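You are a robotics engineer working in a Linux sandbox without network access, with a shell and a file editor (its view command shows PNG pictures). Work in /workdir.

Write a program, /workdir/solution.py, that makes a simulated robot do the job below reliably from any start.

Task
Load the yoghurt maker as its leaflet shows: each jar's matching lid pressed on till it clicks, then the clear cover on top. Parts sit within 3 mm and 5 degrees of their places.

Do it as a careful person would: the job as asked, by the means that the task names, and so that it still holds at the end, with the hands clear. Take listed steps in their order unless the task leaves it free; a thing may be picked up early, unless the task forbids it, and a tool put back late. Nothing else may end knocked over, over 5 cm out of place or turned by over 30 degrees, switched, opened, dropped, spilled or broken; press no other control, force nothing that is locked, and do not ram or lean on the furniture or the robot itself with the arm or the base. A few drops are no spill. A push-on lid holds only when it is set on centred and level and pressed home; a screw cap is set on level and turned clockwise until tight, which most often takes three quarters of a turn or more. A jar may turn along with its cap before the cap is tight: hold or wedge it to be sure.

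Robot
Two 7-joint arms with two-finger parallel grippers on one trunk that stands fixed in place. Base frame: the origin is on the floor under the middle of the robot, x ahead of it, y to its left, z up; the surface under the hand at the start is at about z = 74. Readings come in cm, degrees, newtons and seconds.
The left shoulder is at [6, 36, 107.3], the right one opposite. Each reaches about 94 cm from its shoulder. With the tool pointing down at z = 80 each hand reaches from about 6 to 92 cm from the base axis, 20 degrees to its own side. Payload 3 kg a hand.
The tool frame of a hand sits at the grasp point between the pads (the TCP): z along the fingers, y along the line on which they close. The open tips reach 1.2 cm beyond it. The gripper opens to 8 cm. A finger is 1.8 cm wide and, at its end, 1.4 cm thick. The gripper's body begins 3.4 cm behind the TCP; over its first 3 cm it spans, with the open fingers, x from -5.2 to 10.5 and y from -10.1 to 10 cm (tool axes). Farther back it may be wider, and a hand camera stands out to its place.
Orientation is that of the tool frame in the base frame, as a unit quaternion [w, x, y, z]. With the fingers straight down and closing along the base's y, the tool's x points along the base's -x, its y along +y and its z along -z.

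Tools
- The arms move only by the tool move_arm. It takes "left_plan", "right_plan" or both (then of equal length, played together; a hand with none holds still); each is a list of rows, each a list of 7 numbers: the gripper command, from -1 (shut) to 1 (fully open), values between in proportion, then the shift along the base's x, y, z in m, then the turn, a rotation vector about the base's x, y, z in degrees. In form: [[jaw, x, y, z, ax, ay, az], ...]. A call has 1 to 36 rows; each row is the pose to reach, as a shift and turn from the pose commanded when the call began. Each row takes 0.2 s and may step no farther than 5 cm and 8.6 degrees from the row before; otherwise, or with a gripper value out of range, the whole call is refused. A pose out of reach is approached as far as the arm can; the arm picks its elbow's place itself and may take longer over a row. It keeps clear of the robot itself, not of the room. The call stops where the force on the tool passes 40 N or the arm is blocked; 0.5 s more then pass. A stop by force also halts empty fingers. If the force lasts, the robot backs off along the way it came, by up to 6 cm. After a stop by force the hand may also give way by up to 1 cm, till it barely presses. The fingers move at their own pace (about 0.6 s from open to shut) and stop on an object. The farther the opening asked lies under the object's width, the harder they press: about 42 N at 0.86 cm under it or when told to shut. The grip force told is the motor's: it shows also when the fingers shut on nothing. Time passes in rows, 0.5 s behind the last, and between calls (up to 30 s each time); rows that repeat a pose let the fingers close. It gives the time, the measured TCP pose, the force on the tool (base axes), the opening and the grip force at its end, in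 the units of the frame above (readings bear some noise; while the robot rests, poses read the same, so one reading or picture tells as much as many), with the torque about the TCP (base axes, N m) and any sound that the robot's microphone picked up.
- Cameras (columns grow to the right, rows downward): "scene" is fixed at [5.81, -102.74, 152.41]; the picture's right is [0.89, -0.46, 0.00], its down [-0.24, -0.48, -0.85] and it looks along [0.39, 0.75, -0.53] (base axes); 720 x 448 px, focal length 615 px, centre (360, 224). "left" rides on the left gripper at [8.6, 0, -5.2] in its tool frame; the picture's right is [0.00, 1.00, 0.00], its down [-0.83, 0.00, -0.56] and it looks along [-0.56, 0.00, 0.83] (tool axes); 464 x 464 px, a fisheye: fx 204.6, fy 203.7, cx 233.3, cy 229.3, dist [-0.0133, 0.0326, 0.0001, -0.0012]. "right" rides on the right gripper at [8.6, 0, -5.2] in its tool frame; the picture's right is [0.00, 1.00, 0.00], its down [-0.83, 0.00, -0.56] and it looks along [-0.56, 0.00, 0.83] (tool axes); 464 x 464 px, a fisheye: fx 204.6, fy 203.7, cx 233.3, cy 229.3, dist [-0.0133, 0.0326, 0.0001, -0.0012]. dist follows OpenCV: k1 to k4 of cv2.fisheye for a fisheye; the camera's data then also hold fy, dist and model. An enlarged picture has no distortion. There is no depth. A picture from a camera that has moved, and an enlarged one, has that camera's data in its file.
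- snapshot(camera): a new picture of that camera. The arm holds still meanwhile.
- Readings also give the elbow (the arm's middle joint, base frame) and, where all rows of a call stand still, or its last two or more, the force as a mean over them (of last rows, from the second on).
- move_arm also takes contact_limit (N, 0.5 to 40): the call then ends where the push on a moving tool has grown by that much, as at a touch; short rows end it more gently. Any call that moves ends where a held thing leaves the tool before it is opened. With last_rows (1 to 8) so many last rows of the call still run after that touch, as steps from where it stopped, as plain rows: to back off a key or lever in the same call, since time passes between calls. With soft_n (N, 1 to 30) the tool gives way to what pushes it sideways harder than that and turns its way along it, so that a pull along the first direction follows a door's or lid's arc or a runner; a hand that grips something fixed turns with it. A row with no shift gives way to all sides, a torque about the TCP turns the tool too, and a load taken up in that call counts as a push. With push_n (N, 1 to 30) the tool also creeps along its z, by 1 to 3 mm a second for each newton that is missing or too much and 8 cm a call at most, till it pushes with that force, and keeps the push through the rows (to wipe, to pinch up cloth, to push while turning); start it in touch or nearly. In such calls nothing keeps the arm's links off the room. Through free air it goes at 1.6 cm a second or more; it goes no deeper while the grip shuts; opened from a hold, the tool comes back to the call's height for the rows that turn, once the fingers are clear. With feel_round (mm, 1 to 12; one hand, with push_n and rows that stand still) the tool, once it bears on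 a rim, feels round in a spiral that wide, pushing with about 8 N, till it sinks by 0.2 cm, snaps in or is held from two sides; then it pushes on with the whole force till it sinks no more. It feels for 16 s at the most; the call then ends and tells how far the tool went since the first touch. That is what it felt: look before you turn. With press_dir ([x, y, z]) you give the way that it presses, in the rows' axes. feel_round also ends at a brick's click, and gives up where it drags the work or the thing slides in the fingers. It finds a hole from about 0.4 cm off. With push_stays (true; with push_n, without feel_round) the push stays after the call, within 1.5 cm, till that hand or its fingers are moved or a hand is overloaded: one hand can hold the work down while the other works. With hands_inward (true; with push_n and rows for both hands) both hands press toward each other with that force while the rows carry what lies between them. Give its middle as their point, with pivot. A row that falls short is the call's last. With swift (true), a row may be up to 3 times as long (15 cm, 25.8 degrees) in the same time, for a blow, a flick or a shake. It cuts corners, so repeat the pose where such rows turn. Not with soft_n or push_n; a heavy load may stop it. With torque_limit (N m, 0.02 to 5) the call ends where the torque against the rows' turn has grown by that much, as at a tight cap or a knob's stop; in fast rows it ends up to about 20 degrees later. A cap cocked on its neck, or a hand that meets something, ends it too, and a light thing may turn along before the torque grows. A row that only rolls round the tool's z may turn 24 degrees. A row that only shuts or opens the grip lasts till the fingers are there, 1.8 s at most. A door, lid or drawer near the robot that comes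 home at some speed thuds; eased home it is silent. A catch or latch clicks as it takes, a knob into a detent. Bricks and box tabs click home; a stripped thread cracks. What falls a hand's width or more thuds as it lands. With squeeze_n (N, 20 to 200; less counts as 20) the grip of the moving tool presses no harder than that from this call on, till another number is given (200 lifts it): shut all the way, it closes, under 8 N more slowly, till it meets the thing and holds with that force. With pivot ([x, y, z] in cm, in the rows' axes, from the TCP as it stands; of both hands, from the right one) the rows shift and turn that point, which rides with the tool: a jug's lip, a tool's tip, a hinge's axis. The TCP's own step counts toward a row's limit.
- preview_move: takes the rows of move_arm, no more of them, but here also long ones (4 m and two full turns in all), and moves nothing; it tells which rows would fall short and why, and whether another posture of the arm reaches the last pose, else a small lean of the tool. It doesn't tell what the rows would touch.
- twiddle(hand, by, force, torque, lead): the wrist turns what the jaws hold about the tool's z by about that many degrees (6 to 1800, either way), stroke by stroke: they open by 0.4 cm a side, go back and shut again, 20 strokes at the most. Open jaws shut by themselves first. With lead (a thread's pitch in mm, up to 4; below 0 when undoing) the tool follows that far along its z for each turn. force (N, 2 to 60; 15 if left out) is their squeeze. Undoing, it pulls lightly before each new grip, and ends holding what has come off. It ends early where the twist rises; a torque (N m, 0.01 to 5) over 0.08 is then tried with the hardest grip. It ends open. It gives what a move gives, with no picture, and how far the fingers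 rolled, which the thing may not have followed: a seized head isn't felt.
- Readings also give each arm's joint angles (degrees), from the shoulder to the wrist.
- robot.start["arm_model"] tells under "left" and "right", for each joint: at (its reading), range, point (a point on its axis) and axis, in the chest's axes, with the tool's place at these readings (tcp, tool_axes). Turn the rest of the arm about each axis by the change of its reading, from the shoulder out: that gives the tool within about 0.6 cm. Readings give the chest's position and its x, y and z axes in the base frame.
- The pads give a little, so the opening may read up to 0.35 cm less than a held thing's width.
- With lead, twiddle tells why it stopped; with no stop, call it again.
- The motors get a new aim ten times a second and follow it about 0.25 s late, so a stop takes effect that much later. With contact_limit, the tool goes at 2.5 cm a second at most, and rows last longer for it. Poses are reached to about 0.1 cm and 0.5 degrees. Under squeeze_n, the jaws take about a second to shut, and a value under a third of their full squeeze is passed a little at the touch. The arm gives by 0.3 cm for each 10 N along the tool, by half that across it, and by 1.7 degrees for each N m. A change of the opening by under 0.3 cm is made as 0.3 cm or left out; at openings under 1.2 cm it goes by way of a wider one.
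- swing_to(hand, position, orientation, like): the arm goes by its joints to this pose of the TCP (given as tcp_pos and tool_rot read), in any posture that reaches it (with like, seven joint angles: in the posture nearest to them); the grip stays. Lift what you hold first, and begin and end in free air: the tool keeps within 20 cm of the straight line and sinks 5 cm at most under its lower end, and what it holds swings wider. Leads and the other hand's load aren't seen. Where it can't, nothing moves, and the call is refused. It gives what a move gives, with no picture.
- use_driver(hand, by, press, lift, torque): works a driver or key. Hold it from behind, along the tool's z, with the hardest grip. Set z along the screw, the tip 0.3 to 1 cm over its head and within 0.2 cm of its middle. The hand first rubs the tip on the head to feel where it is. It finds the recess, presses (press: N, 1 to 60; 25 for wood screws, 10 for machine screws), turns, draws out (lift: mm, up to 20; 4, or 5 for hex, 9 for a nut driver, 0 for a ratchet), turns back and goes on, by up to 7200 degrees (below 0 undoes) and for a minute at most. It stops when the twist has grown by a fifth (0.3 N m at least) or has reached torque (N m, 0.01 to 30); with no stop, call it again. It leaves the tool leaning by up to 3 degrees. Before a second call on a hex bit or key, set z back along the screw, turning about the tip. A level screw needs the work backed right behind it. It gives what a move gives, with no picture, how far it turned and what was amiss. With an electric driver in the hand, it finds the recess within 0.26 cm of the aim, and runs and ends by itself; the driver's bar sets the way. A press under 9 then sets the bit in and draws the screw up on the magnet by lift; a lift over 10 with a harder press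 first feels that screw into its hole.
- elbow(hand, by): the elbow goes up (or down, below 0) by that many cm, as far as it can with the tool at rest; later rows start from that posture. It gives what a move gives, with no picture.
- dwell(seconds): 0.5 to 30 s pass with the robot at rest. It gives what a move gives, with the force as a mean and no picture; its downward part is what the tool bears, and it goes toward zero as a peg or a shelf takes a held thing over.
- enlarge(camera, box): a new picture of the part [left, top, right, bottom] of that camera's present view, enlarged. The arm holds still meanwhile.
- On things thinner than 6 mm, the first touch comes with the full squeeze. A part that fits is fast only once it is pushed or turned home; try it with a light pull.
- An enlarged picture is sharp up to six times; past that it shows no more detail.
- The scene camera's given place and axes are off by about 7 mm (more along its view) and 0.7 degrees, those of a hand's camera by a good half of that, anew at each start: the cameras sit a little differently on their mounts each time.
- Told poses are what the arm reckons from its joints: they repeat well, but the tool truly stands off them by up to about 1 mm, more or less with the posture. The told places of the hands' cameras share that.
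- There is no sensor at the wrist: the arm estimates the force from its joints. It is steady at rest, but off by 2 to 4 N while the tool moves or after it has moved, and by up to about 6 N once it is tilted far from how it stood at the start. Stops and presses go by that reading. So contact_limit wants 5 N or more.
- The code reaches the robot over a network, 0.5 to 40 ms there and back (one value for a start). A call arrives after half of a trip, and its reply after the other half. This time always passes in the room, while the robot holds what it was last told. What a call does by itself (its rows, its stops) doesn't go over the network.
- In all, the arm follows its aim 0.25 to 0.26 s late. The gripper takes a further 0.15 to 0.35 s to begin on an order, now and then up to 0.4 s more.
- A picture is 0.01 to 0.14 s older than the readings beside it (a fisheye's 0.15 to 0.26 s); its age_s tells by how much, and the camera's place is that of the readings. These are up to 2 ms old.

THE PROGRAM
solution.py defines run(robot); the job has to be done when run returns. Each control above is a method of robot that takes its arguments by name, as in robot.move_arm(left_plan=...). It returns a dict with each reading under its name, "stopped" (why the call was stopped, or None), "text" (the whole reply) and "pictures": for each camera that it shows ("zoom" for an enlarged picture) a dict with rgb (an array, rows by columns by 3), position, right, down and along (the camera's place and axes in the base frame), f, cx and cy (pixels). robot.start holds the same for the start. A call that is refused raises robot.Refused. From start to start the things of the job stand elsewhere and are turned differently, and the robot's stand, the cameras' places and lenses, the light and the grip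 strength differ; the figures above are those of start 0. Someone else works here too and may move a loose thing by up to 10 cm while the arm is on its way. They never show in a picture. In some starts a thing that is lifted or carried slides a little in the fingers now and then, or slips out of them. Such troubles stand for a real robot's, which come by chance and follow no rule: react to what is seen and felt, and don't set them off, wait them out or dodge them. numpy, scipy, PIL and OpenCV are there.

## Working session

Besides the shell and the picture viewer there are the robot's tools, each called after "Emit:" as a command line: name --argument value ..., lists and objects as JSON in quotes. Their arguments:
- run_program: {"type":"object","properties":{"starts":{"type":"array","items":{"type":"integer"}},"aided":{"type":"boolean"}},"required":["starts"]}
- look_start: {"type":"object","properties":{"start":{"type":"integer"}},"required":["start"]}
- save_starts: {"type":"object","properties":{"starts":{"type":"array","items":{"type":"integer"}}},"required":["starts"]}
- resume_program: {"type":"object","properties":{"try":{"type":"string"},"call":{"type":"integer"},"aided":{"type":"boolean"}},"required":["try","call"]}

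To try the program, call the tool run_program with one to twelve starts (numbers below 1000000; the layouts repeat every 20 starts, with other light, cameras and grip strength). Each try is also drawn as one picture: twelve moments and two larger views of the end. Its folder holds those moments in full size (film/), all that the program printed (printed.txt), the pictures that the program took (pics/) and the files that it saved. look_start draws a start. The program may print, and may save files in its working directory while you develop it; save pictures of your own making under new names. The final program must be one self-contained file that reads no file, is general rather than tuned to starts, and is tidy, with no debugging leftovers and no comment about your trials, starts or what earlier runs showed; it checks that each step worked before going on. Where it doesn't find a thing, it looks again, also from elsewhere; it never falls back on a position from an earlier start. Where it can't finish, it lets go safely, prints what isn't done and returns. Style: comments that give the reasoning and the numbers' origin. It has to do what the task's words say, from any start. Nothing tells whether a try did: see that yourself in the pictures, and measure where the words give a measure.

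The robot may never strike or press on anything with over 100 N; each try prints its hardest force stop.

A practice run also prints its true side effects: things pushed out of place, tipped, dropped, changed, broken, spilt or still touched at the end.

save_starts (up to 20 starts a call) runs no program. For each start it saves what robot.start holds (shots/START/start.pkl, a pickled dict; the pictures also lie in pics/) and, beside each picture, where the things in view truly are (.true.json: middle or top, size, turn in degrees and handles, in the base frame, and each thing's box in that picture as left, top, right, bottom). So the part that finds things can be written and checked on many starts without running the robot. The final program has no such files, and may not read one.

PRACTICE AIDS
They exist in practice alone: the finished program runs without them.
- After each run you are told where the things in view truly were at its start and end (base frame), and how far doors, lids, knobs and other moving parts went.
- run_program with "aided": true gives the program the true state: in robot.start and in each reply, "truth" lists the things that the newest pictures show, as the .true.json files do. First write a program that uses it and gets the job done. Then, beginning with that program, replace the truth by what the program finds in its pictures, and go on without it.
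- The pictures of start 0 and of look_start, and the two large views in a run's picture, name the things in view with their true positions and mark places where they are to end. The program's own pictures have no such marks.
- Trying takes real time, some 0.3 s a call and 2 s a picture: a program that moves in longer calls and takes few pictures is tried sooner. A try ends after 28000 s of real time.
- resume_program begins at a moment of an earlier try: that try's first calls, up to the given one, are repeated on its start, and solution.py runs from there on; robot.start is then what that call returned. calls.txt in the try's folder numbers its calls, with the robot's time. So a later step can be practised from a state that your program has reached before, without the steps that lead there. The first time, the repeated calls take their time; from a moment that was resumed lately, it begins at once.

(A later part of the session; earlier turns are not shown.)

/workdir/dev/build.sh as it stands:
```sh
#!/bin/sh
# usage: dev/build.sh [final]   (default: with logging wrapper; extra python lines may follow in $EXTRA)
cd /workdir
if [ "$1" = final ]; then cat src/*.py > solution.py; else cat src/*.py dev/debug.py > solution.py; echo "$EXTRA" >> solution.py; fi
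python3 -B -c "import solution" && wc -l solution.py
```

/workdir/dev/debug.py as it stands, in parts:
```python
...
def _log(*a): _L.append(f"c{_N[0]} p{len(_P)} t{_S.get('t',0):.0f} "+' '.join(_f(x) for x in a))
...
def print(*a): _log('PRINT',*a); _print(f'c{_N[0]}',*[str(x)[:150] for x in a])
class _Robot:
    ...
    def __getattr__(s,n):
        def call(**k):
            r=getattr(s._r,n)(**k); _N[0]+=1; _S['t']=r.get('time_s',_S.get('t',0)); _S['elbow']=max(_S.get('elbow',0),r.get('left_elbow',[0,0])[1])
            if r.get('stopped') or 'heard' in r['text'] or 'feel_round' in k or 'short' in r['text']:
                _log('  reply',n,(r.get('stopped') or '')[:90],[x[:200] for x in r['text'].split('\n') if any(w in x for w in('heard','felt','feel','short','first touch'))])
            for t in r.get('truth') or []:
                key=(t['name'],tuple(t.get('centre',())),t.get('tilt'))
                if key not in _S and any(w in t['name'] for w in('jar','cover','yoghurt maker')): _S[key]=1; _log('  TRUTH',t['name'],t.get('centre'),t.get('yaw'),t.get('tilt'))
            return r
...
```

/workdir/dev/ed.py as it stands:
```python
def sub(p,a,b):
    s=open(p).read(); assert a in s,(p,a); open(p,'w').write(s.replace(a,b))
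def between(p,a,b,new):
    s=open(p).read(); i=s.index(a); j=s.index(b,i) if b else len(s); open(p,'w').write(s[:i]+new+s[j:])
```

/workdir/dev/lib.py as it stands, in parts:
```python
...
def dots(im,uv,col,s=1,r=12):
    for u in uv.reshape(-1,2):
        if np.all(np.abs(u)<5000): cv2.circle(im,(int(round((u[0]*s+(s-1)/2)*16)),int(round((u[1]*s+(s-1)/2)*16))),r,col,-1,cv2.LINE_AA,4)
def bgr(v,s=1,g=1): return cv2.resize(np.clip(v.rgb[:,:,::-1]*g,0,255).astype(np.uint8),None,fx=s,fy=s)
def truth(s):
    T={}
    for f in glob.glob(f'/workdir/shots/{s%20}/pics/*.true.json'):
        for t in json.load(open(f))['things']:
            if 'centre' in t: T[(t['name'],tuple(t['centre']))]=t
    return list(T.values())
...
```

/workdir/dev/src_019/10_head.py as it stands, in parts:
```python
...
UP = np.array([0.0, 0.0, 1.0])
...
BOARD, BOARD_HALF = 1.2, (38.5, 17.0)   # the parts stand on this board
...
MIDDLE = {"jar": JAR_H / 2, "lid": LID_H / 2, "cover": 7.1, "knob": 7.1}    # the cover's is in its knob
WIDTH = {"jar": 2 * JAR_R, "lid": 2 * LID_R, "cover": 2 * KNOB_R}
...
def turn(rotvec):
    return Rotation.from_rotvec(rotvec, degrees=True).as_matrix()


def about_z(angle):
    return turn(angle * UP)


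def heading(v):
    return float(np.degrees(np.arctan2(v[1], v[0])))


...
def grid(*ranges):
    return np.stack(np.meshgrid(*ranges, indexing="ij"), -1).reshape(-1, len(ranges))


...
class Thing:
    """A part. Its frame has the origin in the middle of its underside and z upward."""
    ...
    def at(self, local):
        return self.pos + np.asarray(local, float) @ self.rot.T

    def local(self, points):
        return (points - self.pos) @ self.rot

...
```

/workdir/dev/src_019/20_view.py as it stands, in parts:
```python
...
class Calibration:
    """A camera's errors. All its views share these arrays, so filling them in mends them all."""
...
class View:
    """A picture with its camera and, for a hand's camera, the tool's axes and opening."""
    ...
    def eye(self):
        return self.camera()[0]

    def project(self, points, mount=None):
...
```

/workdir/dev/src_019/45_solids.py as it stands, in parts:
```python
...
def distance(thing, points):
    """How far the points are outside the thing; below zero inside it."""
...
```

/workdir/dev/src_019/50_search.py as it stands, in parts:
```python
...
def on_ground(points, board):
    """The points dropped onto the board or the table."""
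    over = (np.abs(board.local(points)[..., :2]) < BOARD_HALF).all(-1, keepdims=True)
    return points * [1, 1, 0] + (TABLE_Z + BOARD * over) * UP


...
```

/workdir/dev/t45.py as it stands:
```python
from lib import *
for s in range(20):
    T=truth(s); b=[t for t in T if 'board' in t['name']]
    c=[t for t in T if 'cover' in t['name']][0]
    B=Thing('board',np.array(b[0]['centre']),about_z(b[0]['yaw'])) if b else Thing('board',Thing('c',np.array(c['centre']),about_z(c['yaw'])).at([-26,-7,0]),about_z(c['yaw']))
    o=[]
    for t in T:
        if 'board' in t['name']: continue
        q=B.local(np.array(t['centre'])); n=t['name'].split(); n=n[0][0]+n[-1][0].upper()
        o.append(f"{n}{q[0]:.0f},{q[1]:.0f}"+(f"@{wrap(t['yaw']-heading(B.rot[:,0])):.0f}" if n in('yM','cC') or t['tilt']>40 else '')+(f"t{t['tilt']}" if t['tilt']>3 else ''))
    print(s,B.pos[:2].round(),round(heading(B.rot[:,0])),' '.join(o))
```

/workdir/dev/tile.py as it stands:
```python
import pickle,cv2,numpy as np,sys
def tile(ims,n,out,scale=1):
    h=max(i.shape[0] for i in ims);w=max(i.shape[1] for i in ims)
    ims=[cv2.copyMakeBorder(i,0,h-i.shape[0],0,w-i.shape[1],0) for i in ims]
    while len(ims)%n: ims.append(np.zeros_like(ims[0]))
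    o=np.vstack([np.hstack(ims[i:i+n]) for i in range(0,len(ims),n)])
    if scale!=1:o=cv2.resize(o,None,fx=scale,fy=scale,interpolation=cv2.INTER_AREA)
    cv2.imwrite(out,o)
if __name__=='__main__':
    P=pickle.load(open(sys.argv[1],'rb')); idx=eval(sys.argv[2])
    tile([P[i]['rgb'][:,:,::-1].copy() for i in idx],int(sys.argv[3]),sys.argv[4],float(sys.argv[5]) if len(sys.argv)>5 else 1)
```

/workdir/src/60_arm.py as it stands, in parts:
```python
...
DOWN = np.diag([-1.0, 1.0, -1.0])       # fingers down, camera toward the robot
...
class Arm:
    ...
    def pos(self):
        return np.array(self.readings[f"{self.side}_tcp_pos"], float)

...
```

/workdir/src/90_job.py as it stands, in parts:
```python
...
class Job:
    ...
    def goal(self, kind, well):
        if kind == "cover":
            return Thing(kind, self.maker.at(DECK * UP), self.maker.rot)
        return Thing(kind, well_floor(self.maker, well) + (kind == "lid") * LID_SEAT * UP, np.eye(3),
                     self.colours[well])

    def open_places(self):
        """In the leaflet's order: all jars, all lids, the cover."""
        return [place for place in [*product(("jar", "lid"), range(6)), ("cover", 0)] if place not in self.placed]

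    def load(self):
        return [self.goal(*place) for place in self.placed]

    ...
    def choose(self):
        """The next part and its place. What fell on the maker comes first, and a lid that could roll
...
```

```bash
cd /workdir && sed -i "s/t\['tilt'\]/t.get('tilt',0)/g" dev/t45.py && timeout 100 python3 dev/t45.py; python3 - <<'E'
import pickle,numpy as np
for s in range(0,20,2):
    S=pickle.load(open(f'/workdir/shots/{s}/start.pkl','rb')); print(s,S['left_tcp_pos'],S['right_tcp_pos'],S['chest position'],np.round(S['pictures']['scene']['position']),S['left_tool_rot'])
E
```

```text
0 [62. -7.] -102 yM0,7@0 wJ-37,-5 wJ-20,15 pJ-27,-2 pJ-18,-0 gJ-27,13 gJ-26,-16 cC26,7@0 wL8,-8 wL-15,-13 pL22,-12 pL-2,-9 gL34,-15 gL-5,-17
1 [65.  6.] -81 yM-0,7@0 wJ-35,18 wJ-19,17 pJ-34,-7 pJ-19,7 gJ-27,14 gJ-23,-10 cC26,7@0 wL15,-9 wL-15,-15 pL23,-9 pL-3,-16 gL37,-13 gL6,-6
2 [61.  4.] -78 yM-0,7@0 wJ-35,17 wJ-22,19t24 pJ-37,-8 pJ-17,-1 gJ-27,7 gJ-20,-10 cC26,7@0 wL15,-7 wL14,-16 pL22,-5 pL-3,-7 gL34,-16 gL6,-9 cK49,14 rN31,27
3 [62.  2.] -85 yM3,9@92 wJ-32,5 wJ-15,22@175t71 pJ-32,-4 pJ-13,6 gJ-27,13 gJ-3,-13 cC26,7@0 wL14,-10 wL-11,-16 pL24,-14 pL-25,-14 gL38,-16t19 gL5,-12
4 [67. 11.] -82 yM-0,7@0 wJ-37,4 wJ-17,12 pJ-28,0 pJ-19,4 gJ-27,14 gJ-19,-5 cC26,7@0 wL15,-10 wL-16,-15 pL25,-16 pL-3,-12 gL37,-12 gL6,-9 cK49,14
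5 [54. -4.] -96 yM-0,7@0 wJ-31,2 wJ-3,-16 pJ-28,-5 pJ-19,4 gJ-27,13 gJ-26,-15 cC26,7@0 wL12,-16 wL-19,-10 pL21,-8 pL-4,-7 gL34,-8 gL6,-7 rN32,26
6 [70.  9.] -76 yM-0,7@0 wJ-35,3 wJ-4,-9 pJ-27,-5 pJ-24,3 gJ-27,13 gJ-19,-5 cC26,7@0 wL15,-17 wL-16,-13 pL19,-5 pL-24,-14 gL35,-11 gL3,-13
7 [65. -4.] -95 yM-0,7@0 wJ-37,3 wJ-20,23@-175t90 pJ-31,-5 pJ-19,-1 gJ-27,6 gJ-23,-15 cC26,7@0 wL17,-15 wL-11,-12 pL5,-8 pL-4,-8 gL31,-16 gL6,-16
8 [65. 16.] -80 yM-1,11@3 wJ-34,-4 wJ-19,13 pJ-35,5 pJ-19,6 gJ-28,16 gJ-25,-2 cC26,7@0 wL6,-4 wL-12,-13 pL26,-5 pL-6,-4 gL35,-16 gL-1,-15
9 [57. -9.] -94 yM0,7@0 wJ-30,-14 wJ-17,15 pJ-31,-2 pJ-23,3 gJ-27,13 gJ-20,-8 cC26,7@0 wL14,-10 wL-17,-17 pL23,-13 pL-7,-16 gL34,-14 gL6,-14 gG-34,34
10 [61. -0.] -90 yM0,7@0 wJ-35,14 wJ-26,-4 pJ-36,6 pJ-14,-15 gJ-27,13 gJ-20,13 cC26,7@0 wL14,-10 wL-6,-12 pL23,-10 pL-24,-14 gL39,-8t22 gL5,-7
11 [67. -3.] -93 yM-0,7@0 wJ-35,-1 wJ-20,-5 pJ-27,4 pJ-18,16 gJ-28,12 gJ-22,-14 cC26,7@0 wL18,-6 wL-11,-9 pL24,-16 pL-3,-9 gL34,-14 gL7,-6 cK49,14
12 [61. -1.] -102 yM0,7@0 wJ-36,3 wJ-18,22@-173t90 pJ-28,-15 pJ-21,-13 gJ-28,15 gJ-21,4 cC26,7@0 wL14,-9 wL-12,-16 pL26,-12 pL-3,-14 gL39,-15t21 gL6,-7 rN32,27
13 [51.  7.] -88 yM0,7@0 wJ-28,-13 wJ-18,15 pJ-32,3 pJ-19,4 gJ-27,13 gJ-15,-7 cC26,7@0 wL14,-10 wL-13,-16 pL24,-14 pL-3,-16 gL31,-5 gL6,-10 rN32,26
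14 [57.  8.] -86 yM0,7@0 wJ-32,2 wJ-20,16 pJ-34,-8 pJ-21,4 gJ-27,13 gJ-20,-15 cC26,7@0 wL14,-15 wL-12,-13 pL21,-7 pL-2,-16 gL36,-13 gL6,-10 rN32,26
15 [66. -3.] -94 yM-5,8@85 wJ-32,4 wJ-19,13 pJ-31,-5 pJ-19,4 gJ-27,15 gJ-23,-13 cC26,7@0 wL10,-1 wL-13,-13 pL23,-13 pL-4,-15 gL37,-9 gL6,-10 rN32,27
16 [44.  5.] -90 yM0,7@0 wJ-30,-7 wJ-19,13 pJ-37,7 pJ-19,4 gJ-27,13 gJ-17,-7 cC26,7@0 wL14,-14 wL-14,-17 pL23,-10 pL5,-17 gL39,-15t18 gL6,-10 yL-2,35
17 [64. 18.] -78 yM-0,7@0 wJ-30,-2 wJ-19,13 pJ-37,12 pJ-20,5 gJ-28,13 gJ-26,-14 cC26,7@0 wL15,-7 wL-11,-12 pL24,-14 pL-3,-7 gL39,-6t23 gL6,-9
18 [49. 10.] -83 yM-2,5@-7 wJ-35,8 wJ-19,13 pJ-29,-8 pJ-21,1 gJ-23,22@-5t90 gJ-20,-11 cC26,7@0 wL13,-16 wL-12,-13 pL23,-14 pL-2,-9 gL33,-14 gL6,-9 gG-34,34
19 [54. 10.] -103 yM0,7@0 wJ-32,1 wJ-12,-7 pJ-35,14 pJ-19,2 gJ-27,13 gJ-16,-16 cC26,7@0 wL14,-10 wL-24,-14 pL23,-12 pL-3,-10 gL40,-10t19 gL6,-9 yL-3,37
0 [63.88, 21.17, 108.95] [51.09, -24.03, 111.08] [-0.02, -0.02, 107.29] [   6. -103.  152.] [0.0, 0.0, 1.0, 0.0]
2 [45.54, 26.87, 109.52] [64.75, -24.86, 103.88] [-0.01, 0.01, 107.29] [ 40.   5. 184.] [0.0, 0.0, 1.0, 0.0]
4 [52.8, 39.12, 100.83] [66.53, -14.83, 105.63] [0.0, -0.01, 107.3] [ 59. -66. 137.] [0.0, -0.001, 1.0, 0.0]
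6 [47.41, 32.81, 102.51] [65.32, -19.48, 109.84] [-0.0, 0.01, 107.3] [  30. -128.  175.] [-0.001, 0.0, 1.0, 0.0]
8 [39.61, 35.48, 109.37] [51.13, -4.35, 101.05] [0.0, 0.01, 107.29] [ 53. -61. 138.] [0.0, 0.0, 1.0, 0.0]
10 [59.55, 25.68, 110.57] [49.9, -19.23, 101.49] [-0.02, -0.01, 107.3] [ 45. -72. 146.] [0.0, 0.0, 1.0, 0.0]
12 [50.64, 19.89, 106.58] [58.87, -17.42, 103.31] [0.01, -0.01, 107.3] [ 40.  38. 214.] [0.0, 0.001, 1.0, 0.001]
14 [49.89, 40.95, 101.3] [63.27, -11.33, 103.54] [-0.0, 0.01, 107.31] [ 24.   2. 177.] [0.0, 0.0, 1.0, 0.0]
16 [48.2, 38.85, 108.47] [48.31, -4.58, 102.48] [0.0, 0.0, 107.28] [  8.  12. 214.] [0.0, 0.0, 1.0, 0.0]
18 [47.97, 37.81, 103.64] [40.82, -4.43, 105.24] [-0.0, 0.02, 107.29] [  8.   5. 175.] [0.0, 0.0, 1.0, 0.0]
```

```bash
cd /workdir && cat > dev/syn.py <<'E'
# planner on synthetic layouts
from lib import *
class Rb: start=pickle.load(open('shots/0/start.pkl','rb'))
def eul(r): y,p,q=Rotation.from_matrix(r@DOWN).as_euler('ZYX',degrees=True); return f'{y:.0f}/{-p:.0f}'
def rest(kind,xy,out,lean,board,colour):
    rot=about_z(heading(out))@turn([0,lean,0]); t=Thing(kind,np.array([*xy,80.])-MIDDLE[kind]*rot[:,2],rot,colour)
    surf=np.array([about_z(a)@[r,0,h] for a in range(0,360,15) for r in(WIDTH[kind]/2,1.3,0) for h in np.linspace(0,2*MIDDLE[kind],5)])
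    p=t.at(surf); t.pos=t.pos-(p[:,2]-on_ground(p,board)[:,2]).min()*UP; return t
def layout(n):
    r=np.random.default_rng(n); j=Job(Rb); j.confirmed=lambda cs:cs[0]
    b=j.board=Thing('board',np.array([r.uniform(42,72),r.uniform(-11,20),74]),about_z(r.uniform(-105,-75)))
    j.leaflet=Thing('leaflet',b.at([10.5,29,6]),b.rot@turn([58.5,0,0])); j.colours=['white','white','pink','pink','green','green']
    cv=Thing('cover',b.at([26,7.3,BOARD]),b.rot); j.loose=[cv]
    while True:
        odd=r.random()<.3; j.maker=Thing('maker',b.at([odd*r.uniform(-5,5),7+odd*r.uniform(-3,4),BOARD]),b.rot@about_z(odd*(90*r.integers(4)+r.uniform(-10,10))))
        if distance(cv,j.maker.at(grid([-12,0,12],[-8.3,0,8.3],[1]))).min()>1: break
    T=truth(r.integers(20)); c=[t for t in T if 'cover' in t['name']][0]; B=Thing('b',np.array(c['centre']),about_z(c['yaw']))
    for t in T:
        if 'jar' not in t['name']: continue
        kind=t['name'][-3:]; q0=np.clip((B.local(np.array(t['centre']))+[26,7.3,0])[:2],[-38,-16],[38,16])
        for k in range(300):
            q=q0+r.uniform(-1,1,2)*(2.5+k/30); over=np.abs(q)-BOARD_HALF; a=over.argmax(); out=b.rot@(np.sign(q[a])*np.eye(3)[a]); lean=0
            xy=b.at([*q,0])[:2]
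            if 0<over[a]<2.5:
                if kind=='lid': lean=r.uniform(14,24)
                elif over[a]>1.6: lean=r.uniform(14,24)
                else: lean=r.choice([71,90,90]); xy=xy+out[:2]*r.uniform(3.5,5); out=about_z(r.uniform(-20,20))@out
            p=rest(kind,xy,out,lean,b,t['name'].split()[0])
            if min(distance(o,p.middle*[1,1,0]+75.8*UP) for o in j.loose+[j.maker,j.leaflet])>4.4: break
        j.loose.append(p)
    return j
def play(j,n):
    o=[]
    for step in range(25):
        if not j.open_places(): break
        try: place,c=j.choose()
        except Setback as e:
            k=j.open_places()[0][0]; o.append('FAIL '+' '.join(f'{p.name}{p.middle}l{p.lean:.0f}@{heading(p.axis):.0f}' for p in j.loose if p.kind==k)+f' maker{j.maker.pos[:2]}@{heading(j.maker.rot[:,0]):.0f} {[j.goal(*p).pos[:2] for p in j.open_places() if p[0]==k]}'); break
        j.loose.remove(c.part); home=np.linalg.norm(c.goal.pos-j.goal(*place).pos)<1
        j.placed.add(place) if home else j.loose.append(c.goal)
        if not home: o.append(f"{c.part.kind[0]}{c.part.lean:.0f}>{c.goal.lean:.0f}")
    return o
if __name__=='__main__':
    st=[]
    for n in eval(sys.argv[1]):
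        o=play(layout(n),n); st+=o
        if any('FAIL' in x for x in o): print(n,*o,flush=True)
    print(Counter(x for x in st if 'FAIL' not in x))
E
(timeout 560 python3 dev/syn.py "range(0,30)" > /tmp/a.txt &  timeout 560 python3 dev/syn.py "range(30,60)" > /tmp/b.txt; wait); cat /tmp/a.txt /tmp/b.txt
```

```text
Counter({'j90>90': 3, 'l21>0': 1})
Counter({'j90>90': 4, 'j71>90': 1})
```

```bash
cd /workdir && export OMP_NUM_THREADS=1 OPENBLAS_NUM_THREADS=1; (timeout 560 python3 dev/syn.py "range(60,200)" > /tmp/a.txt &  timeout 560 python3 dev/syn.py "range(200,340)" > /tmp/b.txt; wait); cat /tmp/a.txt /tmp/b.txt
```

```text
66 FAIL white jar[99.24 39.59 76.6 ]l90@-27 maker[76.54  8.93]@-103 [array([74.54, 17.07])]
```

```bash
cd /workdir && cat > dev/t46.py <<'E'
from lib import *
ims=[]
for s in (0,9,12,19):
    S=pickle.load(open(f'shots/{s}/start.pkl','rb')); v=View(S['pictures']['scene'],Calibration()); T=truth(s); c=[t for t in T if 'cover' in t['name']][0]
    B=Thing('board',Thing('c',np.array(c['centre']),about_z(c['yaw'])).at([-26,-7.3,-5.1]),about_z(c['yaw'])); im=bgr(v,1,1.2)
    for x,col in((-45,(0,0,255)),(-55,(0,255,0)),(-65,(255,0,0))): dots(im,v.project(B.at(grid([x],np.arange(-70,60,5),[0]))),col,1,24)
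    ims.append(im)
tile(ims,2,'dev/a.png')
E
timeout 100 python3 dev/t46.py; grep -il "wall" runs/*/printed.txt runs/*/calls.txt | head; ls runs/019_start101 runs | head -40
```

```text
runs:
002_start3
003_start4
004_start16
005_start4
006_start4
007_start4
008_start4
009_start10
009_start12
009_start18
009_start2
009_start3
009_start7
010_start27
011_start14
012_start14
013_start14
014_start14
014_start3
014_start4
015_start11
015_start12
015_start2
015_start3
015_start4
015_start7
016_start0
016_start10
016_start12
016_start15
016_start16
016_start17
016_start18
016_start19
016_start3
016_start6
016_start7
016_start8
017_start21
```

View /workdir/dev/a.png

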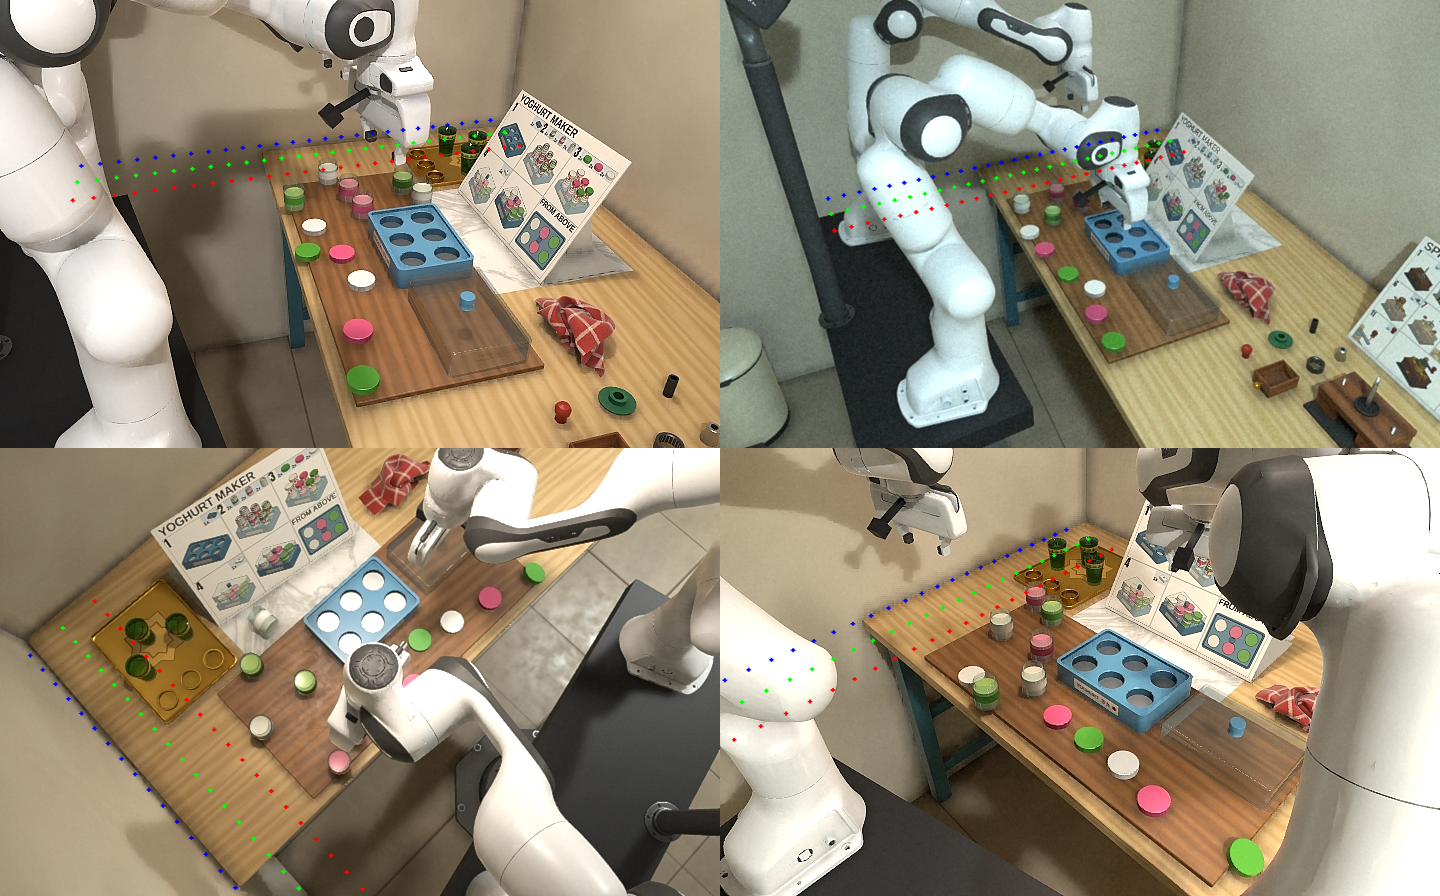

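```bash
cd /workdir && python3 - <<'E'
import sys; sys.path.insert(0,'dev')
from ed import *
sub('dev/debug.py',"            if r.get('stopped') or","            if r.get('left_elbow',[0,0])[1]>42.5 and n!='preview_move' and ('left_plan' in k or k.get('hand')=='left'): _log('  elbow',n,r['left_elbow'],np.round(r['left_joint angles']),np.round(r['left_tcp_pos']))\n            if r.get('stopped') or")
E
EXTRA="" dev/build.sh
```

```text
1670 solution.py
```

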